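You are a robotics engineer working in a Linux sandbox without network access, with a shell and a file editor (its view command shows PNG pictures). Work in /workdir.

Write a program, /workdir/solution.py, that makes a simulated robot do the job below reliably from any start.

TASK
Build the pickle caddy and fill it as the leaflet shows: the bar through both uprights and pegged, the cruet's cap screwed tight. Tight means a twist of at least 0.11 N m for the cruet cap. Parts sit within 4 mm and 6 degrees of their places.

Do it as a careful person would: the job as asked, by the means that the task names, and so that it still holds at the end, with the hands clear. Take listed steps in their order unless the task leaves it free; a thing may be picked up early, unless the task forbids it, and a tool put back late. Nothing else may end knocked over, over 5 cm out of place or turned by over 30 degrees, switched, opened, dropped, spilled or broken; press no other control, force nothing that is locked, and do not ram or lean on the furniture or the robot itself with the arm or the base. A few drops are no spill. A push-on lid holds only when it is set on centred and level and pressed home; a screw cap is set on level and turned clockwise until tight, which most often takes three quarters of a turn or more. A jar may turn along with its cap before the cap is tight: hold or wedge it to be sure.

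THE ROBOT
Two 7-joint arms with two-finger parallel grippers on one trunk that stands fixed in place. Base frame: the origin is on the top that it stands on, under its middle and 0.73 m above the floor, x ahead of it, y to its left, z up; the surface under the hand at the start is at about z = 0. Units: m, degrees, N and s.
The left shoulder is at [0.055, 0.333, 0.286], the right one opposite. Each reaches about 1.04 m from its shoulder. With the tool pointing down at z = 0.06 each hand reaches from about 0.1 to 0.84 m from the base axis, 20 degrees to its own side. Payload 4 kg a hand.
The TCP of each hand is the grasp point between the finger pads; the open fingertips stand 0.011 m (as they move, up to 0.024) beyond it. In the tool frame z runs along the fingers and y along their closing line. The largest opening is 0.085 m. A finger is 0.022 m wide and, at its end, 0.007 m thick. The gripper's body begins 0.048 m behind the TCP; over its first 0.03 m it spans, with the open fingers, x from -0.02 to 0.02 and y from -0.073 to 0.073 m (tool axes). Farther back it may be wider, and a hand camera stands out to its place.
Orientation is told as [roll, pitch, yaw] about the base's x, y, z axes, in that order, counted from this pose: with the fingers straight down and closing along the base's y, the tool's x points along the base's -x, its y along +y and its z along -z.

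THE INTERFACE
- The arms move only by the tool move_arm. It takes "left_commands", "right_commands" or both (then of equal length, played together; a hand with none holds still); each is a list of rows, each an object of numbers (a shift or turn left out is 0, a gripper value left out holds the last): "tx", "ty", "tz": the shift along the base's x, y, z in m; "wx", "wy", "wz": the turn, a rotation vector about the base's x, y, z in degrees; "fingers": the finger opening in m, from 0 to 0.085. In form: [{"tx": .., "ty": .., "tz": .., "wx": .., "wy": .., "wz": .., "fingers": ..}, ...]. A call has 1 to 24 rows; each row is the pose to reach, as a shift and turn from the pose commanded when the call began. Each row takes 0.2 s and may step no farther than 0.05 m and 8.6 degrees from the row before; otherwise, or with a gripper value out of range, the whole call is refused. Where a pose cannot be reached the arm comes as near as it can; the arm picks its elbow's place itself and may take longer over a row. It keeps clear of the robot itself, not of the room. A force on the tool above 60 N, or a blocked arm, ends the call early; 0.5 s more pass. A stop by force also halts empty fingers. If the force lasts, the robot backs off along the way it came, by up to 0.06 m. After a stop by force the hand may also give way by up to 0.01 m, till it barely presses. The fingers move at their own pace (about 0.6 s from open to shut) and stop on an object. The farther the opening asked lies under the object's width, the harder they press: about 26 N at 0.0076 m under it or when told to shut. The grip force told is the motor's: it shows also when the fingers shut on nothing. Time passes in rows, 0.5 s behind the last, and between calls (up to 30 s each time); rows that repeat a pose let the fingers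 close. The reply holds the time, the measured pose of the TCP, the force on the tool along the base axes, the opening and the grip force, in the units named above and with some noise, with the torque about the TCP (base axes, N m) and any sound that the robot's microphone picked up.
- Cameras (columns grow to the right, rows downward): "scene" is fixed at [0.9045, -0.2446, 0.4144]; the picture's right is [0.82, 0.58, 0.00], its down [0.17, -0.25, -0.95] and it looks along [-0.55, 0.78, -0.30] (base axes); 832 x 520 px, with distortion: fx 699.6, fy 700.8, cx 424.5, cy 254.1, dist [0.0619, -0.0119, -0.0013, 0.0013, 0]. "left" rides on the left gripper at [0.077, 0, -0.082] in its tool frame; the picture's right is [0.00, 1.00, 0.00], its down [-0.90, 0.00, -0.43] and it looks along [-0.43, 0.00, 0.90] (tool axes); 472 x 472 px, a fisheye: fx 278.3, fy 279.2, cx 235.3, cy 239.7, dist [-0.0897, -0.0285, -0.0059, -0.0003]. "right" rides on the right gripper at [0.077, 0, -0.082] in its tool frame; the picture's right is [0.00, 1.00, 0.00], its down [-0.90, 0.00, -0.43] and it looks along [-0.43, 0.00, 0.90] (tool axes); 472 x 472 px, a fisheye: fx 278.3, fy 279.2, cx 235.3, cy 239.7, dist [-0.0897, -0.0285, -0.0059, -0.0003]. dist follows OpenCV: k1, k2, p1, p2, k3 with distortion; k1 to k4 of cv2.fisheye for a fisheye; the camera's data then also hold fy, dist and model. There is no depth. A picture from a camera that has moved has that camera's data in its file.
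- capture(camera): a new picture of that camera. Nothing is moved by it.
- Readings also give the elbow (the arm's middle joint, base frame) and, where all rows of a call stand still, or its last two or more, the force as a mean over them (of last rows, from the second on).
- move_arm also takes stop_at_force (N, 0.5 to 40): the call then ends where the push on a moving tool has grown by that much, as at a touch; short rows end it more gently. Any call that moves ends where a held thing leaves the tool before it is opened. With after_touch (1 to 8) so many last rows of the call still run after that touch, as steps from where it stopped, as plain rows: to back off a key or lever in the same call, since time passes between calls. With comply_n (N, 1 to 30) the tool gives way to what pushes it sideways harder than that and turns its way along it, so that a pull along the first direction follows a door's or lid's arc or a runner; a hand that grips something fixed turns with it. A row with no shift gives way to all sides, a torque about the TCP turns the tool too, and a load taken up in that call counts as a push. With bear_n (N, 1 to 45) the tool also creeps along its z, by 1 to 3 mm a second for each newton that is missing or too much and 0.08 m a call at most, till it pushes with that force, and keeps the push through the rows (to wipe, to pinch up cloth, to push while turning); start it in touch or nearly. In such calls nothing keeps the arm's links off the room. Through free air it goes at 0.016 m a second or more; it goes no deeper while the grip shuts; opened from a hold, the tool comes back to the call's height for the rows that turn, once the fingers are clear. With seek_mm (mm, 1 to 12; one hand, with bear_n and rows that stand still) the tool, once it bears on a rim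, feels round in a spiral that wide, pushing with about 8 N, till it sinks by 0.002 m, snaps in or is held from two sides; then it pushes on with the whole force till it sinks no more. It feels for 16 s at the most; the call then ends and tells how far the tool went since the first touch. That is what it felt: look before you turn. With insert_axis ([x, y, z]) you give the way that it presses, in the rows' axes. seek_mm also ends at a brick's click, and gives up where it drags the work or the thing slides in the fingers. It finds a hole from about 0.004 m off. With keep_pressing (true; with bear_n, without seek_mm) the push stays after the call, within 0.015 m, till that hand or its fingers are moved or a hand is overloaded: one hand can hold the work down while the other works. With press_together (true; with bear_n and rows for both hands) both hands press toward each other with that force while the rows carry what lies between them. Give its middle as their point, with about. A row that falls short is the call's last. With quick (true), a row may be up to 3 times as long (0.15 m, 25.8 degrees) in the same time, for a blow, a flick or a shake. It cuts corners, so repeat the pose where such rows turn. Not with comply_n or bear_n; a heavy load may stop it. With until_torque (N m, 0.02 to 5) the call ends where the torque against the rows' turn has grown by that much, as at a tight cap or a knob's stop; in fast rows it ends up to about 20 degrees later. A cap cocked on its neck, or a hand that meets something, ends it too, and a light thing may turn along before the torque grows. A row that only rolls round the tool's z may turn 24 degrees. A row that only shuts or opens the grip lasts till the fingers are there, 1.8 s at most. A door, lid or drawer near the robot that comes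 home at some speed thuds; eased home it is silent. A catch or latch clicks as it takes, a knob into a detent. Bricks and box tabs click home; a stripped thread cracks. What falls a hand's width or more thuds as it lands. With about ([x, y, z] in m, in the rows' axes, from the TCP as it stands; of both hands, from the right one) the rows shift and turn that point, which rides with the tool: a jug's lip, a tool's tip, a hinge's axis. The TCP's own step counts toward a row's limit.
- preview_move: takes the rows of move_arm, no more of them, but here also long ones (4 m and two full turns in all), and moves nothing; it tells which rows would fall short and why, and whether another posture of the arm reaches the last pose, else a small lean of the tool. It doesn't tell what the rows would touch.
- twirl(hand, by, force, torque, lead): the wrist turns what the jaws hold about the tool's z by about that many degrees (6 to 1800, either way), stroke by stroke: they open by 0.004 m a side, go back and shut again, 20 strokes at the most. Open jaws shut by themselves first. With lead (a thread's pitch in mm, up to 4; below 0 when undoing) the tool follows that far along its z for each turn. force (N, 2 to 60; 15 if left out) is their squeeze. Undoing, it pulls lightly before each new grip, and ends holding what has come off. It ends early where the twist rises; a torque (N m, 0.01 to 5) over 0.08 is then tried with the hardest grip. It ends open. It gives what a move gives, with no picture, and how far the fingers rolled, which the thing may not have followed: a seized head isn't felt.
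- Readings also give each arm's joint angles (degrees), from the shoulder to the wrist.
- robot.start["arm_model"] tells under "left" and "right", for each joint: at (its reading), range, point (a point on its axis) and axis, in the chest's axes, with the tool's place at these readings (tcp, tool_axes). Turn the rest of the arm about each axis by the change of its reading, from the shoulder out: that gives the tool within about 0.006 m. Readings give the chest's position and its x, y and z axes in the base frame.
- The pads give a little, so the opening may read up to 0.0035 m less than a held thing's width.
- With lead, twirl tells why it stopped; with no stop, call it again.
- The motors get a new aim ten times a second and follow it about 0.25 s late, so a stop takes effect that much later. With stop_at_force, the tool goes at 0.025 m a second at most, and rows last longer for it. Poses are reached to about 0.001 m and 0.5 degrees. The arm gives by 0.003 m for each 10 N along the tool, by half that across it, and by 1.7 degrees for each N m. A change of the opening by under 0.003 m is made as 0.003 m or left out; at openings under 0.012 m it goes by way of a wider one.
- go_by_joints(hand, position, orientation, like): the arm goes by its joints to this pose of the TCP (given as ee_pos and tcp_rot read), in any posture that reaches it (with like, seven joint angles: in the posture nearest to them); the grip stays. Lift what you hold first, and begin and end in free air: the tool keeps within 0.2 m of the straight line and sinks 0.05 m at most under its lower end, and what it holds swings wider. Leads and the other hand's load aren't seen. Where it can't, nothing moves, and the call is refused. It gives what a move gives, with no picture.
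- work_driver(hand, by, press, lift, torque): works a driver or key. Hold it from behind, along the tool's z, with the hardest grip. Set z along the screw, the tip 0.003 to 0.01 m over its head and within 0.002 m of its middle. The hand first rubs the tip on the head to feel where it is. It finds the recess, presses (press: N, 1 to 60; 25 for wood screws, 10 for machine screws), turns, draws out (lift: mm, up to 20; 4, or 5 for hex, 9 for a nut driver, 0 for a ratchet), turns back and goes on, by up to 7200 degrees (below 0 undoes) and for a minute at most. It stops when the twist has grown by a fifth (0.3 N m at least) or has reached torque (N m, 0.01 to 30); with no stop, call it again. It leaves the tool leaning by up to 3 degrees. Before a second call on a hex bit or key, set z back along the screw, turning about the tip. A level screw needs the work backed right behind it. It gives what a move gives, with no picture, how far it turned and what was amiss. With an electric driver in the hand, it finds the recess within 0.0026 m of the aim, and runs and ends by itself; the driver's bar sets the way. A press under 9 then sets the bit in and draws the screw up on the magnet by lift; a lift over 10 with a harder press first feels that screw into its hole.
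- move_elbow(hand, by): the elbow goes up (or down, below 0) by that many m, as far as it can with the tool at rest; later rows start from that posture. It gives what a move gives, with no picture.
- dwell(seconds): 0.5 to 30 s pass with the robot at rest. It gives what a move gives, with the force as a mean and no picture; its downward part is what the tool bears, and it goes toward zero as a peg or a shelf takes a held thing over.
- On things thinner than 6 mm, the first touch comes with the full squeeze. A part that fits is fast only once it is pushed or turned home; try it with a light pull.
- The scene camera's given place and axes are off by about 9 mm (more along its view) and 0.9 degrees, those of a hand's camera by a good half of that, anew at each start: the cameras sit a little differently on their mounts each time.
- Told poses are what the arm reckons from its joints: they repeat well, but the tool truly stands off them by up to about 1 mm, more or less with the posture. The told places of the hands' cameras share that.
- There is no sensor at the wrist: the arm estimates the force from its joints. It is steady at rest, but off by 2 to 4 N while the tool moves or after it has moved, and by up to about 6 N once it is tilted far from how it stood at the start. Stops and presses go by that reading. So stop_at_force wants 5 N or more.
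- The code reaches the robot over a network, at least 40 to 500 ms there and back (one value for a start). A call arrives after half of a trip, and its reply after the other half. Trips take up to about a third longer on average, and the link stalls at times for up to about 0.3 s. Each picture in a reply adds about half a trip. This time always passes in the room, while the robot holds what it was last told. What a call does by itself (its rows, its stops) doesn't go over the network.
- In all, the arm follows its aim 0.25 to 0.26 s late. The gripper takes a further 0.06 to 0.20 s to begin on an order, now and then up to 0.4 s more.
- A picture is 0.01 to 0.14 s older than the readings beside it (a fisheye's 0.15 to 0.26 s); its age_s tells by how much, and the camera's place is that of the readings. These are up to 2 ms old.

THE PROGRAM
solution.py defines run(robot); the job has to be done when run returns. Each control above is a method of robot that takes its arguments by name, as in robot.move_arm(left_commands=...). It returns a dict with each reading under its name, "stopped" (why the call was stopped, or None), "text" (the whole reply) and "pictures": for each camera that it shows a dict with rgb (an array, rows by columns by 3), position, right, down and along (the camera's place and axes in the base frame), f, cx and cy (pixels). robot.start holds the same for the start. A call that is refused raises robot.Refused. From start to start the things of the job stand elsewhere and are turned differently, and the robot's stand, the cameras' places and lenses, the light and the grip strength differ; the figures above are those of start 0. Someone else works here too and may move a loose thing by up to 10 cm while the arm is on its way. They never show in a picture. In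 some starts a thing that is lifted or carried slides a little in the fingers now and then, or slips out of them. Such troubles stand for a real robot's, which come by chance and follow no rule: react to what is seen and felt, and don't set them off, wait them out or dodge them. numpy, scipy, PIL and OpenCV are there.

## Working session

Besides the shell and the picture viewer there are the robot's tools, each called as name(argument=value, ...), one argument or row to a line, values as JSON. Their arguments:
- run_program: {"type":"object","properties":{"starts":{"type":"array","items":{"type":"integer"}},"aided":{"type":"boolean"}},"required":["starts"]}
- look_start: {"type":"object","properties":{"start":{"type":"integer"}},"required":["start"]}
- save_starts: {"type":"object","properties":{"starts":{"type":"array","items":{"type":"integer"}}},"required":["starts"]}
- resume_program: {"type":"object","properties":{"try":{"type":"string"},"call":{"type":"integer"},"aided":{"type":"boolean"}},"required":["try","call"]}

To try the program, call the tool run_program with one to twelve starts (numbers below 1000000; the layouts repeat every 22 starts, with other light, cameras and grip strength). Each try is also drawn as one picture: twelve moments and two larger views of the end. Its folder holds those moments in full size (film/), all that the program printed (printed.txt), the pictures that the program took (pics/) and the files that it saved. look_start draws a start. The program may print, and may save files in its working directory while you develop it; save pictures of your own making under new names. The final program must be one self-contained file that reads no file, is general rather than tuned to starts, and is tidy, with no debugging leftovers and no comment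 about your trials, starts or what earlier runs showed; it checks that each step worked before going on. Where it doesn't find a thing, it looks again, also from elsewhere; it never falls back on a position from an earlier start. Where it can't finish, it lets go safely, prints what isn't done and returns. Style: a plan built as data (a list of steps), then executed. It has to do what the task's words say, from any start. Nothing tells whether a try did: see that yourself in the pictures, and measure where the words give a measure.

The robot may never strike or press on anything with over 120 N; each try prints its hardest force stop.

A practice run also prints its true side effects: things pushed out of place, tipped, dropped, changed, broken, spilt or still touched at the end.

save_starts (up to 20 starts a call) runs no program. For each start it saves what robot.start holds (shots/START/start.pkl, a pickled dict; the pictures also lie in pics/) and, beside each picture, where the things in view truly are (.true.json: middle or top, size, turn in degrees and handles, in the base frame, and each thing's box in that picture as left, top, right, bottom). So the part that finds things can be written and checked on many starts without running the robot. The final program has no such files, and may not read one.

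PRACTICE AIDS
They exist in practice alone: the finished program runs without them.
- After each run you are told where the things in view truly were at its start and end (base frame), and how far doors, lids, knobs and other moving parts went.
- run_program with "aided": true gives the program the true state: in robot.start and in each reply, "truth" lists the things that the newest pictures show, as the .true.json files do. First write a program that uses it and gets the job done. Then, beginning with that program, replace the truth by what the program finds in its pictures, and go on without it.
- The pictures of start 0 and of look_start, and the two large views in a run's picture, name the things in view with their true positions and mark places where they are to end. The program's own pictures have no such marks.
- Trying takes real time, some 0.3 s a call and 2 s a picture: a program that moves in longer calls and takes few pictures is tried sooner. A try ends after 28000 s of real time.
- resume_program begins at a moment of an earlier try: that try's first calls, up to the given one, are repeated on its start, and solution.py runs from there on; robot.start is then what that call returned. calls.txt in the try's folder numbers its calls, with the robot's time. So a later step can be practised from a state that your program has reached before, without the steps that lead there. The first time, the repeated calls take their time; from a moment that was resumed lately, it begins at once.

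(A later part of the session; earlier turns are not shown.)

View /workdir/runs/055_start407/film.png

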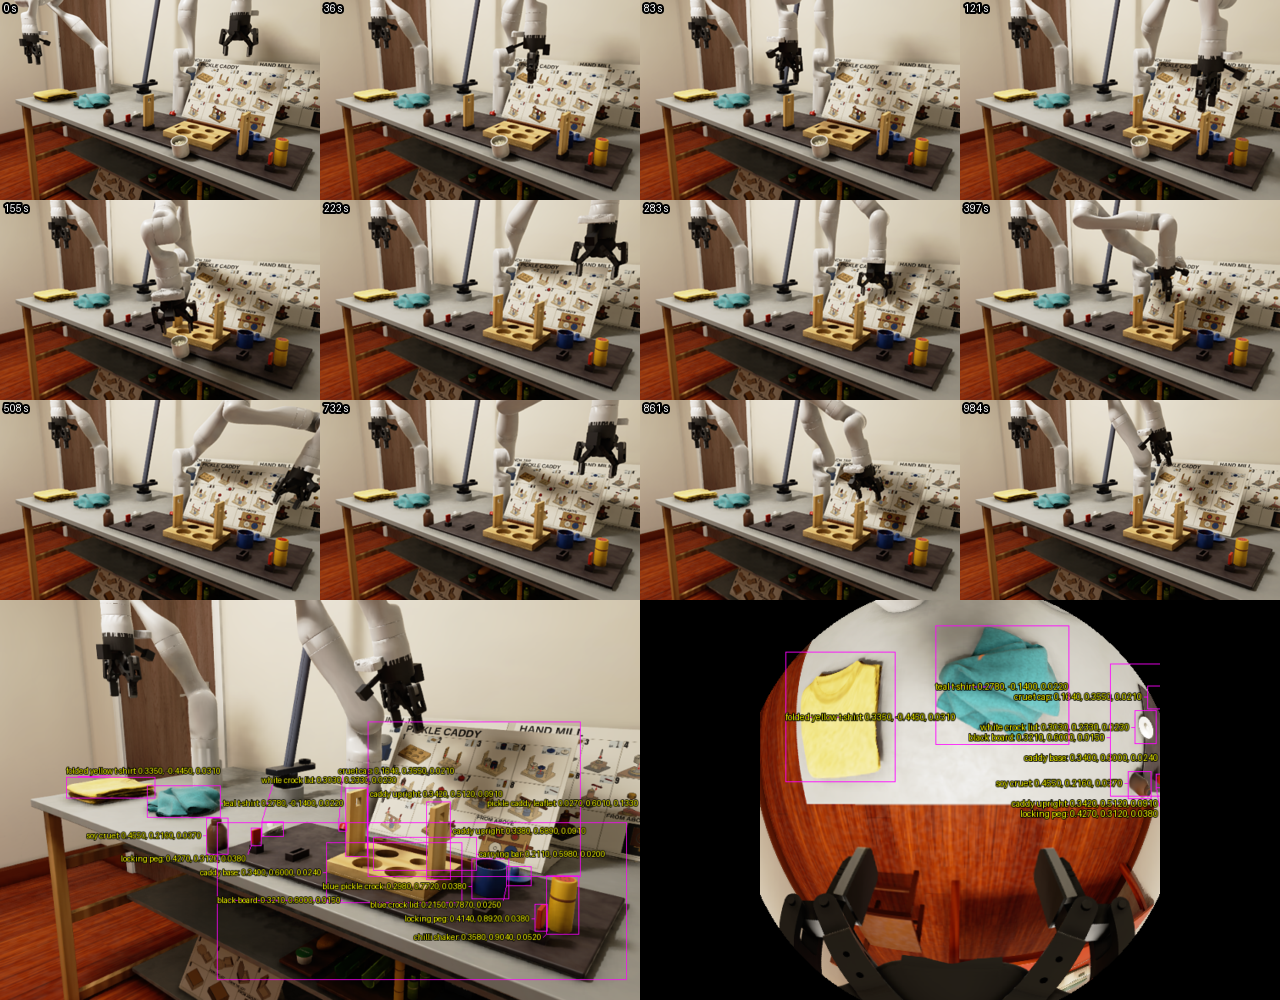

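```bash
cd /workdir && cat src/70_steps.py
```

```text
# ---------------------------------------------------------------- putting a part into its seat

HOVER = 8 * MM
NUDGES = np.array([(0, 0), (0, 0), (1.7, 0), (-1.7, 0), (0, 1.7), (0, -1.7), (3.4, 0), (-3.4, 0)]) * MM


@dataclass
class Step:
    """What is done with a part: its place (mm) on another part, how deep (mm) that lies, and the push home (N)."""
    action: callable
    part: str
    on: str
    place: tuple
    depth: float = 0.0
    push: float = 0.0

    def seat(self, worker):
        return worker.things[self.on].pose @ frame(np.multiply(self.place, MM))


def see_slide(worker, witness, views):
    """Fits how far the bar has slid along the windows, by the bar itself or by a peg in it."""
    bar, others = worker.things["bar"], [thing for thing in worker.things.values() if thing.name != witness.name]
    axes = bar.pose[:3, :3]

    def trial(slid):
        seen = witness.at(shifted(witness.pose, slid * MM * axes[:, 0]))
        score = fit(seen, views, Belief(seen.pose, (1, 1, 0.01), (0.01, 0.01, 0.3), axes), others, (3, 2, 2))
        return score, (seen.centre - witness.centre) @ axes[:, 0]

    score, slid = best(map(trial, spread(-6, 6, 1.5)))
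    if score >= 0.33:
        bar.pose = shifted(bar.pose, slid * axes[:, 0])
        worker.note_seat(bar)


def see_bar(worker, view):
    """Fits the bar, which lies loose in the windows; how far it has slid shows only in a view across it."""
    bar = worker.things["bar"]
    belief = Belief(bar.pose, (0.01, 1, 0.01), (0.01, 0.01, 0.3), bar.pose[:3, :3])
    fit(bar, [view], belief, worker.others(bar), (5, 3, 2, 2))
    worker.note_seat(bar)
    if abs(view.tool[:3, 1] @ bar.pose[:3, 0]) > 0.7:
        see_slide(worker, bar, [view])


def aim(worker, step):
    """After a fresh look: the tool's pose that has the load in its seat."""
    view = worker.look_at_base() if step.on in PARTS else worker.look()
    worker.check_load(view)
    if step.on == "bar":
        see_bar(worker, view)
    return worker.tool_for(step.seat(worker))


def insert(worker, step):
    """Lowers the load into its seat; where it lands on the rim, it tries again a little to the side."""
    depth = step.depth * MM
    for ahead, aside in NUDGES:
        for _ in range(2):
            goal = aim(worker, step)
            offset = worker.arm.pose[:3, 3] - goal[:3, 3]
            if norm(offset[:2]) < 6 * MM and offset[2] > depth + 2 * MM:
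                break
            worker.travel(shifted(goal, (depth + HOVER) * Z))
        goal = shifted(goal, ahead * np.cross(Z, goal[:3, 1]) + aside * goal[:3, 1])
        worker.move(shifted(goal, (depth + 3 * MM) * Z), 5 * MM, stop_at_force=TOUCH + 2)
        worker.move(shifted(goal, -2 * MM * Z), 2 * MM, stop_at_force=TOUCH)
        deep_enough = max((depth - worker.slide) / 2, 3 * MM)
        if deep_enough < worker.arm.pose[2, 3] - goal[2, 3] < depth - 3 * MM:
            worker.move(shifted(goal, -2 * MM * Z), 2 * MM, stop_at_force=TOUCH)
        if worker.arm.pose[2, 3] - goal[2, 3] < deep_enough:
            return
        worker.move(shifted(goal, (depth + HOVER) * Z), 10 * MM)
    raise Trouble(f"the {step.part} did not go into its seat")


def lies_at(thing, pose):
    """Whether the thing is at the pose, or a little deeper, as a cap is that has been turned."""
    seated = thing.at(aligned(thing, pose))
    offset, angle = thing.centre - seated.centre, gap_between(seated.pose, thing.pose)[1]
    return norm(offset[:2]) < 3 * MM and -9 * MM < offset[2] < 3 * MM and angle < 5 * DEG


def is_seated(worker, step, views):
    """Whether the views show the part in its seat."""
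    thing = worker.things[step.part]
    thing.pose = aligned(thing, step.seat(worker))
    seen = thing.at(thing.pose)
    score = fit(seen, views, Belief(thing.pose, (0.5, 0.5, 0.5), (0.5, 0.5, 0.5)), worker.others(thing))
    return score >= 0.33 and lies_at(seen, thing.pose)


def check_seat(worker, step):
    """Makes sure that the part is in its seat; in doubt it looks from other sides."""
    thing = worker.things[step.part]
    worker.seats.pop(step.part, None)
    if not (is_seated(worker, step, [worker.look_at_base()]) or is_seated(worker, step, worker.look_at(thing))):
        raise Trouble(f"the {thing.name} does not sit in its seat")
    worker.note_seat(thing)


def bring(worker, step, views):
    worker.fetch(worker.things[step.part], views, step.seat(worker), step.depth * MM + SAG)
    insert(worker, step)
    if step.push:
        worker.press(step.push, [worker.arm.pose] * 4)
    worker.ease_off()
    worker.let_go()


def stand_in_rack(worker, thing, rack, views):
    """Stands a part that has fallen over in its rack again. A peg's is square, so the handier way round will do."""
    def ways_in(pose):
        rests = itertools.islice(worker.better_rests(thing), 12)
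        return sum(bool(find_hold(thing.at(rest), [pose], worker.others(thing), GRIPS[PEG])) for rest in rests)

    if thing.solid is PEG:
        pose = worker.things[rack].pose
        worker.things[rack].pose = max((pose, pose @ frame(rotation=turn(90 * DEG * Z))), key=ways_in)
    bring(worker, Step(bring, thing.name, rack, (0, 0, 0), depth=16), views)


def put_in(worker, step):
    """Puts the part into its seat."""
    views, rack = worker.inspect(step.part), f"rack of {step.part}"
    thing = worker.things[step.part]
    if lies_at(thing, step.seat(worker)):
        worker.note_seat(thing)
        return
    if rack in worker.things and tilt_of(thing.pose) > 45 * DEG:
        stand_in_rack(worker, thing, rack, views)
        views = worker.inspect(step.part)
    bring(worker, step, views)
    check_seat(worker, step)


# ---------------------------------------------------------------- screwing the cap on

THREAD_LENGTH, THREAD_PITCH = 6.5 * MM, 3 * MM
CAP_GRIP = Grip((0, 0, 9), 5, 32)
TIGHT, AMPLE = 0.11, 0.14  # N m; the reading of the twist is noisy, so the strokes aim for more than is asked
PAD_HOLD = 0.6  # the push, as a share of the squeeze, that the pads pass on without sliding
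WEDGES = np.radians([8, 8, 8, 8, 12, 12, 12, 12])


def wedged(worker, tool, wedge):
    """The pose of a tool that holds the cap, once it has leant the cruet outward in its well by that angle."""
    return turned(tool, turn(-wedge * worker.base.pose[:3, 0]), worker.things["cruet"].pose[:3, 3] + 9 * MM * Z)


def free_stroke(worker, cap_pose):
    """The tool's pose on the cap from which it can turn farthest clockwise, and how far."""
    def cost_of(tool):
        return strain(tool) if gaps(hand_points(tool, 42 * MM), others).min() > 3 * MM else np.inf

    others = [thing for thing in worker.things.values() if thing.name not in ("cap", "cruet")]
    step, tools = 5, [frame(cap_pose[:3, 3]) @ CAP_GRIP.tool(-spin, 0) for spin in range(0, 360, 5)]
    costs = [max(cost_of(tool), cost_of(wedged(worker, tool, WEDGES.max()))) for tool in tools]
    offers = [(np.roll(costs, -first)[:count + 1].max() - count / 2, first, count)
              for first in range(len(tools)) for count in range(6, 19)]
    cost, first, count = min(offers)
    if cost == np.inf:
        raise Trouble("there is no room to turn the cap")
    return tools[first], count * step * DEG


def turn_cap(worker, start, angle, push, wedge=0.0):
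    """One stroke: takes the cap, bears on it and turns it clockwise; gives the twist that it bore at the end.

    Bearing down keeps the cruet from turning along, and leaning it by the wedge jams it in its well.
    """
    arm, cap = worker.arm, worker.things["cap"]

    def grasp():
        return frame(carry(cap.pose, CAP_GRIP.tool(0, 0)[:3, 3]), start[:3, :3])

    worker.move(grasp(), 10 * MM)
    if not worker.see_base([worker.look()]):
        worker.find_base()
        worker.travel(backed(grasp(), 35 * MM))
    worker.move(grasp(), 10 * MM)
    worker.close_on(cap, CAP_GRIP)
    worker.note_seat(cap)
    if wedge:
        push = float(np.clip(PAD_HOLD * arm.squeeze, push, 2 * push))
    worker.move(shifted(wedged(worker, arm.pose, wedge), -0.3 * MM * push * Z))
    worker.press(push, [arm.pose] * 2 + line(arm.pose, arm.pose @ frame(rotation=turn(angle * Z))))
    loaded = arm.torque[2]
    worker.ease_off()
    twist = loaded - arm.torque[2]
    if wedge:
        worker.move(wedged(worker, arm.pose, -wedge))
    worker.let_go(0)
    return twist


def right_cruet(worker, step):
    """Takes the cruet, which leans in its well, by its cap and stands it straight."""
    views, cap = worker.inspect(step.part), worker.things[step.part]
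    seated, foot = cap.at(aligned(cap, step.seat(worker))), worker.things[step.on].pose[:3, 3]
    off_neck = abs(norm(cap.centre - foot) - norm(seated.centre - foot))
    if off_neck > 8 * MM or angle_between(cap.centre - foot, Z) > 30 * DEG:
        raise Trouble("the cap is no longer on the cruet")
    worker.note_seat(seated)
    hold = find_hold(cap, [seated.pose], worker.others(cap), [CAP_GRIP], worker.failed_takes)
    if not hold:
        raise Trouble("the cruet leans where it cannot be reached")
    worker.take(cap, hold, views)
    worker.note_seat(seated)
    worker.move(turned(worker.arm.pose, swing(cap.centre - foot, Z), foot), 3 * MM)
    worker.press(9, [worker.arm.pose] * 4)
    worker.ease_off()
    worker.let_go()


def check_cap(worker, step):
    try:
        check_seat(worker, step)
    except Trouble:
        right_cruet(worker, step)
        check_seat(worker, step)


def screw_on(worker, step):
    """Sets the cap on, runs it down its thread, and tightens it till three strokes have met ample twist."""
    def risen(rise):
        return replace(step, place=np.add(step.place, max(rise, 0) / MM * Z))

    def note_cap(rise):
        worker.things[step.part].pose = risen(rise).seat(worker)
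        worker.note_seat(worker.things[step.part])

    def known_rise():
        return (worker.base.pose @ worker.seats[step.part] - step.seat(worker))[2, 3]

    if step.part in worker.seats:
        check_cap(worker, risen(known_rise()))
    else:
        put_in(worker, replace(risen(THREAD_LENGTH), push=TOUCH))
    rise, twists = known_rise(), []
    start, angle = free_stroke(worker, step.seat(worker))
    worker.travel(backed(start, 40 * MM), 42 * MM)
    while rise > 0.7 * MM:
        turn_cap(worker, start, angle, 9)
        rise -= THREAD_PITCH * angle / (2 * np.pi)
        note_cap(rise)
    for wedge in WEDGES:
        twists.append(turn_cap(worker, start, min(angle, 45 * DEG), step.push, wedge))
        note_cap(0)
        if sum(twist >= AMPLE for twist in twists) == 3:
            break
    worker.move(backed(worker.arm.pose, APPROACH), 15 * MM)
    check_cap(worker, step)
    if max(twists) < TIGHT:
        print("not done: the cap is screwed down, but was not felt to be tight")


# ---------------------------------------------------------------- threading the bar

BAR_END, OUTER_FACE, INNER_FACE = 125 * MM, (SLOT_X + 5) * MM, (SLOT_X - 5) * MM
BALANCED = BAR_END - SLOT_X * MM
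UPRIGHT_PLAY = 4 * MM  # how far its slot lets an upright lean, at the height of its window
BAR_GRIP = Grip((24, 0, 0), 5, 16, (180,))
HALF_TURN = frame(rotation=turn(np.pi * Z))
WINDOW_NUDGES = np.array([(0, 0), (0, 0), (0, 2.5), (0, -2.5), (2, 0), (-2, 0), (0, 5), (2, 2.5), (-2, 2.5)]) * MM


def window_line(worker, direction):
    """The pose midway between the two windows whose x runs through them, about in that direction."""
    middle = worker.base.pose @ frame((6 + WINDOW_Z) * MM * Z)
    return middle if middle[:3, 0] @ direction > 0 else middle @ HALF_TURN


def bar_with_tip_at(worker, direction, tip):
    return window_line(worker, direction) @ frame((tip - BAR_END) * X)


def tip_place(worker, direction):
    """How far along the line of the windows the bar's leading end is."""
    return local(window_line(worker, direction), worker.things["bar"].centre)[0] + BAR_END


def see_sag(worker, view):
    """Fits the held bar with leeway to have sunk and tipped a little in the fingers."""
    bar = worker.load
    pinch = carry(bar.pose, np.multiply(worker.grip.point, MM))
    belief = Belief(bar.pose, (1, 1, 1.5), (0.03, 1.5, 0.1), bar.pose[:3, :3], pinch)
    fit(bar, [view], belief, worker.others(bar), (5, 3, 2, 2))
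    worker.in_hand = inverse(view.tool) @ bar.pose


def enter_window(worker, direction, face):
    """Pushes the bar's tip into the window in that face; where it butts, it looks closer and tries a little off."""
    for butted, (aside, up) in enumerate(WINDOW_NUDGES):
        view = worker.look()
        worker.see_base([view])
        worker.check_load(view)
        if butted:
            see_sag(worker, view)
        pivot = window_line(worker, direction) @ frame((face - 2 * SLOT_X * MM) * X)
        nudge = swing(pivot[:3, 0], pivot[:3, :3] @ (2 * SLOT_X * MM, aside, up))
        bars = [bar_with_tip_at(worker, direction, face + depth * MM) for depth in (-6, -3, 16)]
        before, near, within = (worker.tool_for(turned(bar, nudge, pivot[:3, 3])) for bar in bars)
        worker.move(before, 10 * MM)
        worker.move(near)
        worker.move(within, 2 * MM, stop_at_force=6)
        worker.see_base([worker.look()])
        if tip_place(worker, direction) > face + 12.5 * MM:
            worker.note_seat(worker.load)
            return True
        worker.move(shifted(worker.arm.pose, -14 * MM * pivot[:3, 0]), 4 * MM)
    return False


def slide_bar(worker, direction, tip):
    """Slides the bar along the windows till its tip is there."""
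    for _ in range(3):
        goal = worker.tool_for(bar_with_tip_at(worker, direction, tip))
        worker.move(goal, 5 * MM, stop_at_force=9)
        worker.see_base([worker.look()])
        if abs(tip_place(worker, direction) - tip) < 1.2 * MM:
            return


def rock_bar(worker, tool, direction):
    """Slides the bar past that pose of the tool and back, which straightens uprights that it has dragged askew."""
    for goal in (shifted(tool, UPRIGHT_PLAY * direction), tool):
        worker.move(goal, 2 * MM, stop_at_force=9)


def rest_bar(worker):
    """Leaves the bar lying on the sills."""
    bar = worker.load
    worker.move(shifted(worker.arm.pose, -0.5 * MM * Z))
    worker.note_seat(bar)
    worker.let_go()


def ways_to_thread(worker, pose):
    """The ways to bring the bar from that pose to a window: the hold, the bar's pose for it and the direction."""
    bar, ways = worker.things["bar"], []
    others = worker.others(bar)
    for lying, direction in itertools.product((pose, pose @ HALF_TURN), np.outer((1, -1), worker.base.pose[:3, 0])):
        entry = bar_with_tip_at(worker, direction, -OUTER_FACE - 8 * MM)
        room = gaps(carry(entry @ frame(-10 * MM * X), BAR.skin), others).min()
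        hold = room > 8 * MM and find_hold(bar.at(lying), [entry], others, [BAR_GRIP], worker.failed_takes, 32)
        if hold and strain(shifted(hold.leave, 135 * MM * direction)) < np.inf:
            ways.append((hold, lying, direction))
    return sorted(ways, key=lambda way: way[0].cost)


def start_bar(worker):
    """Takes the bar from the table and pushes it through the first window till it balances there."""
    for _ in range(3):
        views, bar = worker.inspect("bar"), worker.things["bar"]
        ways = ways_to_thread(worker, bar.pose)
        if ways:
            break
        worker.set_right(bar, views, lambda pose: ways_to_thread(worker, pose))
    else:
        raise Trouble("there is no way to bring the bar to a window")
    hold, bar.pose, direction = ways[0]
    worker.take(bar, hold, views)
    worker.carry_to(hold.leave)
    worker.look_at_base()
    worker.travel(worker.tool_for(bar_with_tip_at(worker, direction, -OUTER_FACE - 8 * MM)))
    if not enter_window(worker, direction, -OUTER_FACE):
        raise Trouble("the bar does not go into the first window")
    slide_bar(worker, direction, BALANCED)
    rest_bar(worker)


def find_resting_bar(worker):
    """Fits the bar in the windows, where it may have tipped either way and slid along; gives the views."""
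    bar = worker.things["bar"]
    views = worker.look_at(bar)
    worker.see_base(views)
    windows, others = aligned(bar, window_line(worker, X)), worker.others(bar)

    def trial(slid, pitch):
        along, leeway = local(windows, bar.centre)[0] + slid * MM, 2 if pitch else 0.01
        sill, resting = carry(windows, np.sign(along) * SLOT_X * MM * X), windows @ frame((along, 0, -0.5 * MM))
        seen = bar.at(turned(resting, turn(pitch * DEG * resting[:3, 1]), sill))
        belief = Belief(seen.pose, (3, 0.2, 0.01), (0.01, leeway, 3), seen.pose[:3, :3], sill)
        score = fit(seen, views, belief, others, (9, 6, 4, 2.5, 2))
        return score - 0.03 * leeway - 0.1 * bool(slid) - 0.15 * wrong_marks(seen, views, others), seen.pose

    score, pose = best(trial(slid, pitch) for slid in range(-42, 43, 7) for pitch in (0, -5, 5))
    if score < 0.35:
        del worker.seats["bar"]
        raise Trouble("the bar is no longer in the window")
    bar.pose = pose
    worker.note_seat(bar)
    return views


def take_resting_bar(worker, views):
    """Takes the bar between the uprights, where the hand has room to bring it to the middle."""
    bar = worker.things["bar"]
    goal = aligned(bar, window_line(worker, X))
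    along = local(bar.pose, (bar.centre + goal[:3, 3]) / 2)[0] / MM
    grips = [Grip((along, 0, 0), 5, 16, (0,)), Grip((-along, 0, 0), 5, 16, (180,))]
    hold = find_hold(bar, [goal], worker.others(bar), grips, worker.failed_takes, 20)
    if not hold:
        raise Trouble("the bar cannot be reached between the uprights")
    worker.take(bar, hold, views)
    worker.note_seat(bar)


def centre_bar(worker, views):
    """Slides the bar on through the second window to the middle."""
    direction = window_line(worker, worker.base.centre - worker.things["bar"].centre)[:3, 0]
    take_resting_bar(worker, views)
    through = tip_place(worker, direction) > OUTER_FACE
    if not through:
        worker.move(worker.tool_for(bar_with_tip_at(worker, direction, tip_place(worker, direction))), 3 * MM)
        slide_bar(worker, direction, INNER_FACE - 8 * MM)
        through = enter_window(worker, direction, INNER_FACE)
    slide_bar(worker, direction, BAR_END if through else BALANCED)
    if through:
        rock_bar(worker, worker.tool_for(window_line(worker, direction)), direction)
    rest_bar(worker)


def thread_bar(worker, step):
    if step.part not in worker.seats:
        start_bar(worker)
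    for _ in range(5):
        views, bar, seat = find_resting_bar(worker), worker.things[step.part], step.seat(worker)
        if norm(bar.centre - seat[:3, 3]) < 2 * MM:
            bar.pose = aligned(bar.at(seat), bar.pose)
            worker.note_seat(bar)
            return
        centre_bar(worker, views)
    raise Trouble("the bar does not come to the middle")


# ---------------------------------------------------------------- pegging the bar

def see_lean(worker, views, outward):
    """How far the top of the upright at that end of the base leans outward."""
    upright = max(worker.things["upright 1"], worker.things["upright 2"], key=lambda thing: thing.centre @ outward)
    foot, top = carry(upright.pose, 15 * MM * Z), UPRIGHT.high[2] * Z

    def trial(angle):
        seen = upright.at(turned(upright.pose, turn(angle * DEG * np.cross(Z, outward)), foot))
        belief = Belief(seen.pose, (0.2, 0.2, 0.05), (0.3, 0.6, 0.3), upright.pose[:3, :3], foot)
        return fit(seen, views, belief, worker.others(upright), (3, 2, 2)), carry(seen.pose, top)

    return (best(map(trial, range(-2, 3)))[1] - carry(upright.pose, top)) @ outward


def trim_bar(worker, step):
    """Looks closely at the peg's end of the bar; sees to it that the bar is centred and the hole stands clear."""
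    bar, peg = worker.things["bar"], worker.things.get(step.part)
    pegged = peg is not None and gap_between(peg.pose, step.seat(worker))[0] < 8 * MM
    for allowed in np.array([2, 2.5, 3, 3.5]) * MM:
        views = worker.look_at(peg if pegged else Thing("peg", PEG, pose=step.seat(worker)))
        worker.see_base(views)
        see_slide(worker, peg.at(step.seat(worker)) if pegged else bar, views)
        outward = window_line(worker, step.seat(worker)[:3, 3] - bar.centre)[:3, 0]
        slid = (bar.centre - worker.base.centre) @ outward
        if abs(slid) < allowed and (pegged or see_lean(worker, views, outward) - slid < allowed - MM):
            return
        take_resting_bar(worker, views)
        rock_bar(worker, shifted(worker.arm.pose, 0.5 * MM * Z - slid * outward), outward)
        rest_bar(worker)
    raise Trouble("the bar does not stay in the middle")


def put_peg_in(worker, step):
    if step.part not in worker.seats:
        trim_bar(worker, step)
        put_in(worker, step)
    trim_bar(worker, step)


# ---------------------------------------------------------------- the job, in the leaflet's order

PLAN = [
    Step(put_in, "upright 1", "base", (-SLOT_X, 0, 6), depth=18, push=14),
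    Step(put_in, "upright 2", "base", (SLOT_X, 0, 6), depth=18, push=14),
    Step(put_in, "white crock", "base", (*WELLS["white crock"][:2], 6), depth=18, push=10),
    Step(put_in, "blue crock", "base", (*WELLS["blue crock"][:2], 6), depth=18, push=10),
    Step(put_in, "white lid", "white crock", (0, 0, 46), depth=6, push=30),
    Step(put_in, "blue lid", "blue crock", (0, 0, 46), depth=6, push=30),
    Step(put_in, "cruet", "base", (*WELLS["cruet"][:2], 6), depth=18, push=10),
    Step(screw_on, "cap", "cruet", (0, 0, 62), depth=5.5, push=13),
    Step(put_in, "shaker", "base", (*WELLS["shaker"][:2], 6), depth=18, push=10),
    Step(thread_bar, "bar", "base", (0, 0, 130)),
    Step(put_peg_in, "peg 1", "bar", (-PEG_X, 0, -14), depth=22),
    Step(put_peg_in, "peg 2", "bar", (PEG_X, 0, -14), depth=22),
]


def carry_out(worker, step, tries=8):
    """Does one step, starting it afresh after a trouble; tells whether it is done."""
    worker.failed_takes.clear()
    for attempt in range(tries):
        try:
            if attempt:
                worker.recover()
            worker.find_strays()
            step.action(worker, step)
            return True
        except (Trouble, worker.robot.Refused) as trouble:
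            print(f"{step.part}: {trouble}")
    return False


def review(worker):
    """Looks the caddy over; gives the steps whose parts have left their seats. A part vouches for what it sits on."""
    views, undone, vouched = worker.find_base(), [], {step.on for step in PLAN}
    for step in (step for step in PLAN if step.part not in vouched):
        if not (is_seated(worker, step, views) or is_seated(worker, step, worker.look_at(worker.things[step.part]))):
            del worker.seats[step.part]
            undone.append(step)
    return undone


def run(robot):
    worker, to_do = Worker(robot), list(PLAN)
    try:
        worker.survey()
        for _ in range(2):
            while to_do and carry_out(worker, to_do[0]):
                to_do.pop(0)
            if to_do:
                break
            to_do = review(worker)
            if not to_do:
                break
    except (Trouble, robot.Refused) as trouble:
        print(trouble)
    worker.withdraw()
    print("not done: " + ", ".join(step.part for step in to_do) if to_do else "the caddy is built and filled")
```

```bash
cd /workdir && cat src/60_work.py
```

```text
# ---------------------------------------------------------------- looking, taking and leaving

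WORK_AREA = np.array([[0.03, 0.06], [0.68, 1.24]])
SURVEY = [frame((x, y, z), tool_axes(yaw * DEG, lean * DEG * X)) for x, y, z, yaw, lean in (
    (0.30, 0.85, 0.28, -10, 0), (0.33, 0.62, 0.28, -20, 0), (0.33, 0.40, 0.28, -90, 0),
    (0.34, 0.22, 0.28, -110, 0), (0.37, 0.40, 0.28, -180, 0), (0.36, 0.64, 0.28, -180, 0),
    (0.34, 0.86, 0.28, -180, 0), (0.28, 0.95, 0.26, -260, 15))]
SEARCH_ORDER = ("upright 1", "upright 2", "bar", "shaker", "cruet", "blue lid", "blue crock", "white crock",
                "white lid", "cap", "peg 1", "peg 2")
GLIMPSED, SEEN, WELL_SEEN = 0.2, 0.42, 0.62
HELPER_PARKED = frame((0.40, 0.22, 0.33), tool_axes(0))
HELPER_POSTURE = [18, 7, 0, 95, 0, 78, 162]
CRAMPED, HELPER_REACH = 0.135, 0.79


def overlooks(point):
    """Tool poses from which the camera looks down on the point from three sides."""
    turns = [tool_axes(heading(point - SHOULDER) - np.pi + roll * DEG) for roll in (-110, -5, 100)]
    return [frame(point - 0.05 * axes[:, 0] + 0.22 * Z, axes) for axes in turns]


class Worker(Hand):
    """The left hand with its camera, what it knows of the room, and the right hand as its helper."""

    def __init__(self, robot):
        super().__init__(robot, "left")
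        self.robot, self.mount, self.helper = robot, Mount(), Hand(robot, "right")
        self.things = {"table": Thing("table", TABLE, pose=frame(2 * X)),
                       "column": Thing("column", COLUMN, pose=frame(SHOULDER * (1, 1, 0))),
                       "right column": Thing("column", COLUMN, pose=frame(SHOULDER * (1, -1, 0)))}
        self.strays, self.failed_takes = set(), []

    @property
    def base(self):
        return self.things["base"]

    def note_seat(self, thing):
        """Remembers where the thing sits on the base, so that it moves along with the base."""
        self.seats[thing.name] = inverse(self.base.pose) @ thing.pose

    def note_rack(self, thing):
        """Remembers the rack that the thing stands in, if it does."""
        if thing.solid in RACKS and tilt_of(thing.pose) < 10 * DEG and thing.pose[2, 3] < BOARD_TOP + 3 * MM:
            place = frame((*thing.pose[:2, 3], BOARD_TOP), turn(heading(thing.pose[:3, 0]) * Z))
            self.things[f"rack of {thing.name}"] = Thing("rack", RACKS[thing.solid], pose=place)

    # ---- looking

    def look(self):
        """Takes a picture, and notes which loose parts it does not show where they were."""
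        self.arm.rest()
        self.follow()
        picture = self.robot.capture(camera="left")["pictures"]["left"]
        view = View(picture, self.arm.pose, self.arm.opening, self.mount)
        loose = [thing for thing in self.others(self.load) if thing.name in set(SEARCH_ORDER) - set(self.seats)]
        self.strays.update(thing.name for thing in loose if missing(thing, view, self.others(thing)))
        return view

    def look_from(self, tools):
        views = []
        for tool in tools:
            self.travel(tool)
            views.append(self.look())
        return views

    def look_at(self, thing):
        return self.look_from(viewpoints(thing, self.others(thing), self.arm.opening, self.arm.pose))

    def area(self, around=None, reach=140 * MM):
        """The part of the table that is worth searching, all of it or about a point."""
        area = np.minimum(WORK_AREA, (self.things["table"].pose[0, 3], np.inf))
        return area if around is None else np.clip(around[:2] + [[-reach], [reach]], *area)

    def find(self, thing, views, enough, count=3):
        """Searches the table for the thing and keeps its pose if it fits well enough."""
        results = search(thing, views, self.others(thing), self.area(), count)
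        if not results or results[0][0] < enough:
            return False
        thing.pose = results[0][1]
        self.things[thing.name] = thing
        return True

    def learn_mount(self, base, views):
        """Fits the base and the camera's mount together, from several first guesses; tells whether they fit."""
        def trial(x, y):
            seen, self.mount.offset = base.at(base.pose), frame((x * MM, y * MM, 0))
            score = fit(seen, views, at_rest(seen), (), (14, 10, 7, 5, 3, 2, 2), self.mount)
            return score, seen.pose, self.mount.offset

        score, base.pose, self.mount.offset = best(trial(x, y) for x in (0, -8, 8) for y in (0, -8, 8))
        return score >= SEEN

    def survey(self):
        """Looks over the table, learns how the camera sits, and finds the board and the parts."""
        self.helper.move(HELPER_PARKED)
        self.arm.set_opening(WIDE_OPEN)
        views = self.look_from(SURVEY)
        board, base = Thing("board", BOARD, "black"), Thing("base", *PARTS["base"])
        if not self.find(board, views, 0.05, 1):
            raise Trouble("the board is not to be seen")
        for rough in guesses(base, views, board.centre[:2] + np.outer((-1, 1), BOARD.high[:2]), [board], 3):
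            base.pose, self.mount.offset = rough, frame()
            base.pose = match(base, views, [board])[1]
            close = self.look_from(overlooks(base.centre))
            if self.learn_mount(base, close):
                break
        else:
            raise Trouble("the base is not to be seen")
        base.pose, self.things["base"] = match(base, close, [board])[1], base
        views += close
        board.pose = match(board, views, [base])[1]
        self.things["table"].pose = frame(table_edge(views, board) * X)
        self.things["leaflet"] = Thing("leaflet", LEAFLET_STAND, pose=leaflet_pose(views, board))
        for name in SEARCH_ORDER:
            self.find(Thing(name, *PARTS[name]), views, GLIMPSED)
        for solid in RACKS:  # of two like parts, each goes to the end of the base that is nearer to it
            twins = [thing for thing in self.things.values() if thing.solid is solid]
            poses = sorted((twin.pose for twin in twins), key=lambda pose: local(base.pose, pose[:3, 3])[0])
            for twin, pose in zip(twins, poses):
                twin.pose = pose
                self.note_rack(twin)
        fit(base, views, at_rest(base), self.others(base), (4, 3, 2, 2), self.mount)

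    def locate(self, thing, views):
        """Fits the thing in close views: where it was believed to be, or else nearby."""
        def likelier(plain, odd):
            """An odd pose has to differ from a plain one, and to fit much better."""
            skin = thing.solid.skin
            apart = norm(carry(aligned(thing.at(plain[1]), odd[1]), skin) - carry(plain[1], skin)).max()
            return odd if apart > 2.5 * MM and odd[0] > max(plain[0] + 0.15, SEEN) else plain

        def distance(pose):
            return norm(thing.at(pose).centre - thing.centre)

        others, loose = self.others(thing), thing.at(thing.pose)
        loose_score = fit(loose, views, Belief(thing.pose, (4, 4, 4), (6, 6, 6)), others)
        loose_score -= 0.25 * wrong_marks(loose, views, others)
        score, pose = likelier(match(thing, views, others), (loose_score, loose.pose))
        if score < WELL_SEEN:
            results = [(score, pose)] + search(thing, views, others, self.area(thing.centre), 2, True)
            if norm(thing.centre - self.base.centre) < 0.25:
                results += search_base(thing, views, others, self.base)
            score, pose = max(results, key=lambda found: found[0] - 0.7 * distance(found[1]))
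        if score < WELL_SEEN:
            score, pose = likelier((score, pose), tumbled(thing.at(pose), views, others))
        if score >= GLIMPSED:
            thing.pose = pose
        return score

    def likely_poses(self, thing):
        """Where to look for the thing: where it is believed to be, then where a search of the whole table points."""
        if thing.pose is not None:
            yield thing.pose
        self.travel(SURVEY[0], WIDE_OPEN)
        views, others = self.look_from(SURVEY), self.others(thing)
        results = search(thing, views, others, self.area(), 5)
        if thing.solid is PEG and "bar" in self.seats:
            results.append(search_bar(thing, views, others, self.things["bar"]))
        yield from (pose for score, pose in sorted(results, key=lambda result: -result[0])[:3] if score >= GLIMPSED)

    def inspect(self, name):
        """Finds a part from close by; gives the views."""
        thing = self.things.get(name) or Thing(name, *PARTS[name])
        for pose in self.likely_poses(thing):
            thing.pose, self.things[name] = pose, thing
            for _ in range(2):
                believed, views = thing.centre, self.look_at(thing)
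                if views and self.locate(thing, views) >= SEEN and norm(thing.centre - believed) < 40 * MM:
                    self.strays.discard(name)
                    return views
        raise Trouble(f"the {name} is not to be seen")

    def find_strays(self):
        """Looks for the parts that have left their places, so that the hand keeps clear of them."""
        for name in sorted(self.strays - set(self.seats)):
            thing = self.things[name]
            views = self.look_at(thing)
            if views:
                self.locate(thing, views)
        self.strays.clear()

    def see_base(self, views):
        """Fits the base anew, and with it all that has been put into it; tells whether it was seen."""
        base, others = self.base, self.others(self.base)

        def trial(shift, yaw):
            thing = base.at(shifted(turned(base.pose, turn(yaw * DEG * Z), base.centre), shift))
            return fit(thing, views, at_rest(thing), others, (7, 4, 2.5, 2)), thing.pose

        score, pose = trial(0, 0)
        if score < 0.72:
            nearby = [trial(8 * MM * level(way), yaw) for way in spread(0, 2 * np.pi, 61 * DEG) for yaw in (-3, 3)]
            nearby += [trial(way * along * MM * base.pose[:3, 0], 0) for along in range(8, 48, 7) for way in (-1, 1)]
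            score, pose = best([(score, pose)] + nearby)
        if score >= 0.45:
            self.move_base(pose)
        return score >= 0.45

    def move_base(self, pose):
        self.base.pose = pose
        for name, seat in self.seats.items():
            if self.things[name] is not self.load:
                self.things[name].pose = pose @ seat

    def find_base(self):
        """Rises and looks down on the base, searching round about if it has gone; gives the views."""
        base = self.base
        self.move(shifted(self.arm.pose, max(0.24 - self.arm.pose[2, 3], 0) * Z), 25 * MM)
        views = self.look_from(overlooks(base.centre))
        if not self.see_base(views):
            others = [other for other in self.others(base) if other.name not in self.seats]
            for _, pose in search(base, views, others, self.area(base.centre, 250 * MM), 1):
                self.move_base(aligned(base, pose))
            if not self.see_base(views):
                raise Trouble("the base is not to be seen")
        return views

    def look_at_base(self):
        """A view that shows the base: from where the hand is, or else from above."""
        view = self.look()
        return view if self.see_base([view]) else self.find_base()[-1]

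    def see_load(self, view):
        """Fits the load in the fingers; tells whether it was seen there. If not, it is taken to hang far down."""
        load, others, closing = self.load, self.others(self.load), view.tool[:3, 1]
        taken, across = view.tool @ self.as_taken, unit(np.cross(closing, Z))
        pinch = carry(taken, np.multiply(self.grip.point, MM))
        axes = np.column_stack([across, closing, np.cross(across, closing)])

        def trial(slide, swung):
            thing = load.at(shifted(turned(taken, turn(swung * DEG * closing), pinch), -slide * MM * Z))
            swings = swung or (slide and load.solid is BAR)
            shifts, turns = (0.03, 1, 3) if slide else (1, 1, 0.03), (0.03, 3 if swings else 0.03, 0.1)
            belief = Belief(thing.pose, shifts, turns, axes, pinch)
            return fit(thing, [view], belief, others, (5, 3, 2, 2)) - 0.1 * bool(slide) - 0.2 * bool(swung), thing.pose

        results = [trial(0, 0)]
        if best(results)[0] < 0.6:
            results += [trial(slide, 0) for slide in (3, 7, 11, 15, 19, 24)]
        if best(results)[0] < 0.35:
            results += [trial(slide, swung) for slide in (0, 4, 10) for swung in (-6, 6, -14, 14)]
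        score, pose = best(results)
        seen = score > 0.25 or load.solid.round
        load.pose = pose if seen else shifted(taken, -35 * MM * Z)
        self.in_hand = inverse(view.tool) @ load.pose
        return seen

    def check_load(self, view):
        if not self.see_load(view):
            raise Trouble(f"the {self.load.name} hangs askew in the fingers")

    # ---- taking and leaving

    def take(self, thing, hold, views):
        """Grips the thing as the hold says, after a last look from just above it."""
        on_thing, others, seen = inverse(thing.pose) @ hold.take, self.others(thing), thing.at(thing.pose)
        self.failed_takes.append(hold.take)
        self.travel(backed(hold.take, APPROACH), hold.grip.opening)
        view = self.look()
        score = fit(seen, [view], at_rest(thing), others)
        if score < 0.25 or norm(np.cross(seen.centre - thing.centre, unit(view.eye - thing.centre))) > 3 * MM:
            self.failed_takes.pop()
            raise Trouble(f"the {thing.name} is no longer where it was")
        fit(thing, views + [view], at_rest(thing), others, (3, 2, 2))
        self.note_rack(thing)
        self.come_down(thing, thing.pose @ on_thing)
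        self.close_on(thing, hold.grip)
        self.failed_takes.pop()

    def free_spots(self, thing, reach):
        """Spots on the board, within that reach of the right shoulder, with room for the thing; the handiest first."""
        board, half_width, offers = self.things["board"], min(thing.solid.high[:2].max(), 40 * MM), []
        others = [other for other in self.others(thing) if other.solid not in (BOARD, TABLE)]
        for x, y in itertools.product(spread(-0.12, 0.11, 20 * MM), spread(-0.33, 0.33, 20 * MM)):
            spot = carry(board.pose, np.array([x, y, BOARD_TOP]))
            room = gaps(spot + np.outer((15, 50, 100), Z) * MM, others, 0.1).min() - half_width
            cost = strain(frame(spot + 50 * MM * Z, tool_axes(heading(spot - SHOULDER) - np.pi)))
            if room > 15 * MM and cost < np.inf and norm(spot[:2] - SHOULDER[:2] * (1, -1)) < reach:
                offers.append((2 * cost - 30 * min(room, 60 * MM) + 2 * norm(spot - thing.centre), spot))
        spots, (count, spacing) = [], (16, 35 * MM) if thing.solid is UPRIGHT else (5, 70 * MM)
        for _, spot in sorted(offers, key=lambda offer: offer[0]):
            if len(spots) < count and all(norm(spot - other) > spacing for other in spots):
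                spots.append(spot)
        return spots

    def better_rests(self, thing, reach=np.inf):
        """Poses on the board from which the thing is easier to take, the best kind first."""
        solid, spots = thing.solid, self.free_spots(thing, reach)
        if solid.round:
            leaning = [[turn(tilt * DEG * level(way * DEG)) for way in range(45, 360, 90)] for tilt in (25, 38, 45)]
            lying = [swing(Z, level(way * DEG)) for way in (-135, -90, 180, -45, 135, 0)]
            kinds = [[np.eye(3)], *leaning, lying] if solid in (LID, CAP) else [[np.eye(3)], lying]
        else:
            face = thing.pose[:3, 2 if solid is BAR else 0]
            flat = swing(face, np.copysign(1, face[2]) * Z) @ thing.pose[:3, :3]
            kinds = [[turn(yaw * Z) @ flat for yaw in np.radians([90, -90, 180, 0, 45, -45, 135, -135])]]
        board = self.things["board"]
        others = [other for other in self.others(thing) if other.solid not in (BOARD, TABLE)]
        for rotations, spot in itertools.product(kinds, spots):
            for pose in settled(solid, np.array(rotations), spot, [board]):
                if gaps(carry(pose, solid.skin), others).min() > 12 * MM:
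                    yield pose

    def put_down(self, goal):
        self.see_load(self.look())
        super().put_down(goal)

    def get_help(self, thing, shallower=0.0):
        """Has the right hand bring the thing into the open, with grips so much (mm) shallower; tells if it could."""
        helper = self.helper
        helper.things = {name: other.at(mirrored(other.pose)) for name, other in self.things.items()}
        twin = helper.things[thing.name]
        goals = map(mirrored, self.better_rests(thing, HELPER_REACH))
        grips = [replace(grip, depth=grip.depth - shallower) for grip in GRIPS[thing.solid]]
        hold = find_hold(twin, goals, helper.others(twin), grips, self.failed_takes)
        if not hold:
            return False
        self.travel(SURVEY[0])
        helper.arm.take_posture(HELPER_PARKED, HELPER_POSTURE)
        self.failed_takes.append(hold.take)
        del helper.things["column"]  # it cannot be passed over, and the robot keeps the hand off it anyway
        try:
            helper.travel(backed(hold.take, APPROACH), hold.grip.opening)
            helper.arm.raise_elbow()
            helper.come_down(twin, hold.take)
            helper.close_on(twin, hold.grip)
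            helper.carry_to(shifted(hold.leave, 25 * MM * Z))
            helper.put_down(hold.goal)
            self.failed_takes.pop()
        finally:
            helper.withdraw()
            helper.travel(HELPER_PARKED)
            thing.pose = mirrored(twin.pose)
        return True

    def drag(self, thing):
        """Bears on the thing with the shut fingers and drags it into the open; tells if it could."""
        found = find_drag(thing, self.others(thing))
        if not found:
            return False
        tool, shift = found
        self.travel(backed(tool, APPROACH), SHUT)
        self.come_down(thing, backed(tool, 8 * MM))
        self.move(shifted(tool, -4 * MM * Z), 2 * MM, stop_at_force=TOUCH)
        self.press(TOUCH, [self.arm.pose] * 2 + line(self.arm.pose, shifted(self.arm.pose, shift), 2.5 * MM))
        self.move(backed(self.arm.pose, APPROACH), 15 * MM)
        thing.pose = shifted(thing.pose, shift)
        return True

    def set_right(self, thing, views, leads_on):
        """Takes a thing that lies awkwardly and sets it down in a pose that leads on, or at least in another."""
        def differs(pose):
            shift, angle = thing.at(pose).centre - thing.centre, angle_between(pose[:3, 2], thing.pose[:3, 2])
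            return norm(shift) > 60 * MM or angle > 60 * DEG

        cramped = norm((thing.centre - SHOULDER)[:2]) < CRAMPED
        if cramped and len(self.failed_takes) < 2 and self.get_help(thing):
            return
        rests = list(self.better_rests(thing))
        goals = itertools.chain(filter(leads_on, rests), filter(differs, rests))
        hold = find_hold(thing, goals, self.others(thing), GRIPS[thing.solid], self.failed_takes)
        if hold:
            self.take(thing, hold, views)
            self.carry_to(shifted(hold.leave, 25 * MM * Z))
            self.put_down(hold.goal)
        elif not (self.get_help(thing) or self.get_help(thing, 2.5) or self.drag(thing)):
            raise Trouble(f"the {thing.name} cannot be reached")

    def fetch(self, thing, views, goal, above):
        """Brings the part to that height above the goal. A round part is first stood up."""
        grips = GRIPS[thing.solid]

        def leads_on(pose):
            if thing.solid in (LID, CAP) or (thing.solid.round and tilt_of(pose) < DEG):
                return True
            target = frame((*thing.at(pose).centre[:2], BOARD_TOP)) if thing.solid.round else goal
            return find_hold(thing.at(pose), [target], self.others(thing), grips)

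        for _ in range(4):
            hold, others = None, self.others(thing)
            if not thing.solid.round:
                hold = find_hold(thing, [goal], others, grips, self.failed_takes)
            elif tilt_of(thing.pose) < 2 * DEG:
                hold = find_hold(thing, [goal], others, grips[:1], self.failed_takes, 0 if thing.solid is CAP else 20)
            if hold:
                self.take(thing, hold, views)
                self.carry_to(shifted(hold.leave, above * Z))
                return
            self.set_right(thing, views, leads_on)
            views = self.inspect(thing.name)
        raise Trouble(f"the {thing.name} could not be set right")
```

```bash
cd /workdir && cat src/58_hand.py; ls runs/055_start407; head -c 1500 runs/055_start407/calls.txt
```

```text
# ---------------------------------------------------------------- a hand and its load

TOUCH = 7
SAG = 22 * MM  # the room that is left under a load, as it may slide down in the fingers
BRINK = 90 * MM  # the strip along the table's edge from which a dropped part could fall to the floor


def aligned(thing, target):
    """The target pose, spun as far as the thing's symmetry allows toward how it is turned now."""
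    if thing.solid.round:
        return frame(target[:3, 3], swing(thing.pose[:3, 2], target[:3, 2]) @ thing.pose[:3, :3])
    return min((target @ frame(rotation=turn(spin * Z)) for spin in (0, np.pi)),
               key=lambda pose: gap_between(pose, thing.pose)[1])


class Hand:
    """An arm that moves among known things, and the load that it holds."""

    def __init__(self, robot, side):
        self.arm, self.things, self.seats = Arm(robot, side), {}, {}
        self.load = self.grip = self.in_hand = self.as_taken = self.taken_from = None

    @property
    def slide(self):
        """How far the load has slid down in the fingers."""
        return (self.arm.pose @ (self.as_taken - self.in_hand))[2, 3]

    def others(self, thing):
        return [other for other in self.things.values() if other is not thing]

    def follow(self):
        """Keeps the load's pose up with the hand, and notices when it has slipped out."""
        if self.load is None:
            return
        self.load.pose = self.arm.pose @ self.in_hand
        if self.arm.opening < (self.grip.width - 5) * MM:
            self.load.pose = landed(self.load, self.others(self.load))
            name, self.load = self.load.name, None
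            raise Trouble(f"the {name} slipped out of the fingers")

    def move(self, goal, step=45 * MM, **options):
        """Goes straight to the goal; tells whether nothing stopped the hand."""
        finished = self.arm.move(goal, step, **options)
        self.follow()
        return finished

    def travel(self, goal, opening=None):
        """Goes to the goal over whatever is in the way."""
        for _ in range(2):
            body = [hand_points(frame(), width) for width in {self.arm.opening, opening or self.arm.opening}]
            if self.load:
                load = carry(self.in_hand, self.load.solid.skin)
                body += [load, load - SAG * self.arm.pose[2, :3], load - SAG * goal[2, :3]]
            self.arm.play(rows_through(route(self.arm.pose, goal, np.vstack(body), self.others(self.load))), opening)
            self.follow()
            distance, angle = gap_between(self.arm.pose, goal)
            if distance < 4 * MM and angle < 3 * DEG:
                return
            if self.arm.stopped or norm(self.arm.force) > 12:
                break
        raise Trouble("the hand did not get to its goal")

    def tool_for(self, target):
        """The tool's pose that has the load at the target."""
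        return aligned(self.load, target) @ inverse(self.in_hand)

    def come_down(self, thing, tool):
        """Goes the last bit of the way to that pose on the thing, feeling for what may be in the way."""
        self.move(backed(tool, 0.8 * APPROACH))
        self.move(tool, 5 * MM, stop_at_force=TOUCH + 1)
        if gap_between(self.arm.pose, tool)[0] > 3.5 * MM:
            raise Trouble(f"the hand was held up on its way to the {thing.name}")

    def close_on(self, thing, grip):
        self.arm.set_opening((grip.width - 8) * MM)
        if not -4.5 < self.arm.opening / MM - grip.width < 2.5:
            self.arm.set_opening(grip.opening)
            raise Trouble(f"the fingers did not close on the {thing.name} as they should")
        self.load, self.grip, self.taken_from = thing, grip, thing.pose
        self.in_hand = self.as_taken = inverse(self.arm.pose) @ thing.pose
        self.seats.pop(thing.name, None)

    def leave_edge(self):
        """Brings a load that hangs near the table's edge farther in while it is still low, if there is room."""
        wanting = self.load.centre[0] + BRINK - self.things["table"].pose[0, 3]
        if wanting < 15 * MM:
            return
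        body, others = np.vstack([hand_points(self.arm.pose, self.arm.opening), self.load.skin]), self.others(self.load)
        for share, aside in itertools.product((1, 0.6), (0, 0.5, -0.5, 1, -1)):
            shift = share * wanting * (aside * Y - X) + 12 * MM * Z
            free = all(gaps(body + part * shift, others).min() > 9 * MM for part in (0.25, 0.5, 0.75, 1))
            if free and strain(shifted(self.arm.pose, shift)) < np.inf:
                self.move(shifted(self.arm.pose, shift), 12 * MM)
                return

    def carry_to(self, tool):
        """Draws the load gently up and out of what it stands in, and brings it to that pose of the tool."""
        self.move(shifted(self.arm.pose, 24 * MM * Z), 6 * MM)
        if self.load.solid.round:
            self.leave_edge()
        self.travel(tool)

    def let_go(self, retreat=APPROACH):
        self.load = None
        self.arm.set_opening((self.grip.width + 9) * MM)
        goal = backed(self.arm.pose, retreat)
        if retreat and not self.move(goal, 15 * MM):
            self.move(goal, 15 * MM)

    def put_down(self, goal):
        """Lowers the load from just above the goal till it touches, and leaves it there."""
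        self.move(shifted(self.tool_for(goal), 20 * MM * Z), 10 * MM)
        self.move(shifted(self.tool_for(goal), -(6 * MM + self.slide) * Z), 2 * MM, stop_at_force=TOUCH)
        self.let_go()

    def press(self, force, poses):
        """Plays the poses while the tool bears down with that force."""
        self.arm.play(poses, bear_n=force, insert_axis=[0.0, 0.0, -1.0])
        self.follow()

    def ease_off(self):
        """Takes the push off the tool."""
        for _ in range(3):
            if self.arm.force[2] > 3.5:
                self.move(shifted(self.arm.pose, 0.3 * MM * self.arm.force[2] * Z))

    def recover(self):
        """Puts back whatever the hand still holds, and lifts the hand clear."""
        if not self.load:
            self.move(backed(self.arm.pose, 30 * MM), 15 * MM)
        elif self.load.name in self.seats:
            self.let_go()
        else:
            self.move(shifted(self.arm.pose, (25 * MM + self.slide) * Z), 8 * MM)
            self.travel(shifted(self.taken_from @ inverse(self.in_hand), 25 * MM * Z))
            self.put_down(self.taken_from)

    def withdraw(self):
        """Leaves the hand empty and clear of the work."""
        try:
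            self.recover()
        except Trouble:
            if self.load:
                self.move(shifted(self.arm.pose, -self.load.centre[2] * Z), 3 * MM, stop_at_force=TOUCH)
                self.let_go()
        self.move(shifted(self.arm.pose, max(0.28 - self.arm.pose[2, 3], 0) * Z), 25 * MM)
calls.txt
film
film.png
pics
printed.txt
solution.py
1 1.5 s move_arm
2 2.3 s move_arm
3 4.3 s move_arm
4 5.4 s dwell
5 5.4 s capture
6 7.5 s move_arm
7 8.6 s dwell
8 8.7 s capture
9 11.3 s move_arm
10 12.4 s dwell
11 12.5 s capture
12 14.1 s move_arm
13 15.2 s dwell
14 15.3 s capture
15 18.1 s move_arm
16 19.2 s dwell
17 19.3 s capture
18 21.5 s move_arm
19 22.6 s dwell
20 22.7 s capture
21 24.6 s move_arm
22 25.6 s dwell
23 25.7 s capture
24 28.8 s move_arm
25 29.8 s dwell
26 29.9 s capture
27 34.8 s move_arm
28 35.9 s dwell
29 36.0 s capture
30 39.8 s move_arm
31 40.9 s dwell
32 41.0 s capture
33 44.9 s move_arm
34 46.0 s dwell
35 46.0 s capture
36 77.0 s move_arm
37 78.1 s dwell
38 78.2 s capture
39 81.7 s move_arm
40 82.7 s dwell
41 82.8 s capture
42 86.5 s move_arm
43 87.6 s dwell
44 87.7 s capture
45 88.6 s move_arm
46 90.8 s move_arm
47 92.5 s move_arm
48 93.9 s move_arm
49 96.3 s move_arm
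50 97.4 s dwell
51 97.5 s capture
52 99.0 s move_arm
53 102.3 s move_arm
54 103.7 s move_arm
55 104.5 s move_arm
56 105.2 s move_arm
57 106.2 s move_arm
58 107.6 s move_arm
59 108.6 s dwell
60 108.7 s capture
61 111.7 s move_arm
62 112.8 s dwell
63 112.9 s capture
64 116.4 s move_arm
65 117.5 s dwell
66 117.5 s capture
67 120.9 s move_arm
68 122.0 s dwell
69 122.0 s capture
70 123.0 s move_arm
71 125.4 s move_arm
72 127.1 s move_arm
73 128.4 s move_arm
74 130.9 s move_arm
75 132.0 s dwell
76 132.0 s capture
77 133.8 s move_arm
78 136.8 s move_arm
79 138.2 s move_arm
80 139.0 s move_arm
81 139.7 s move_arm
82 140.7 s move_arm
83 142.1 
```

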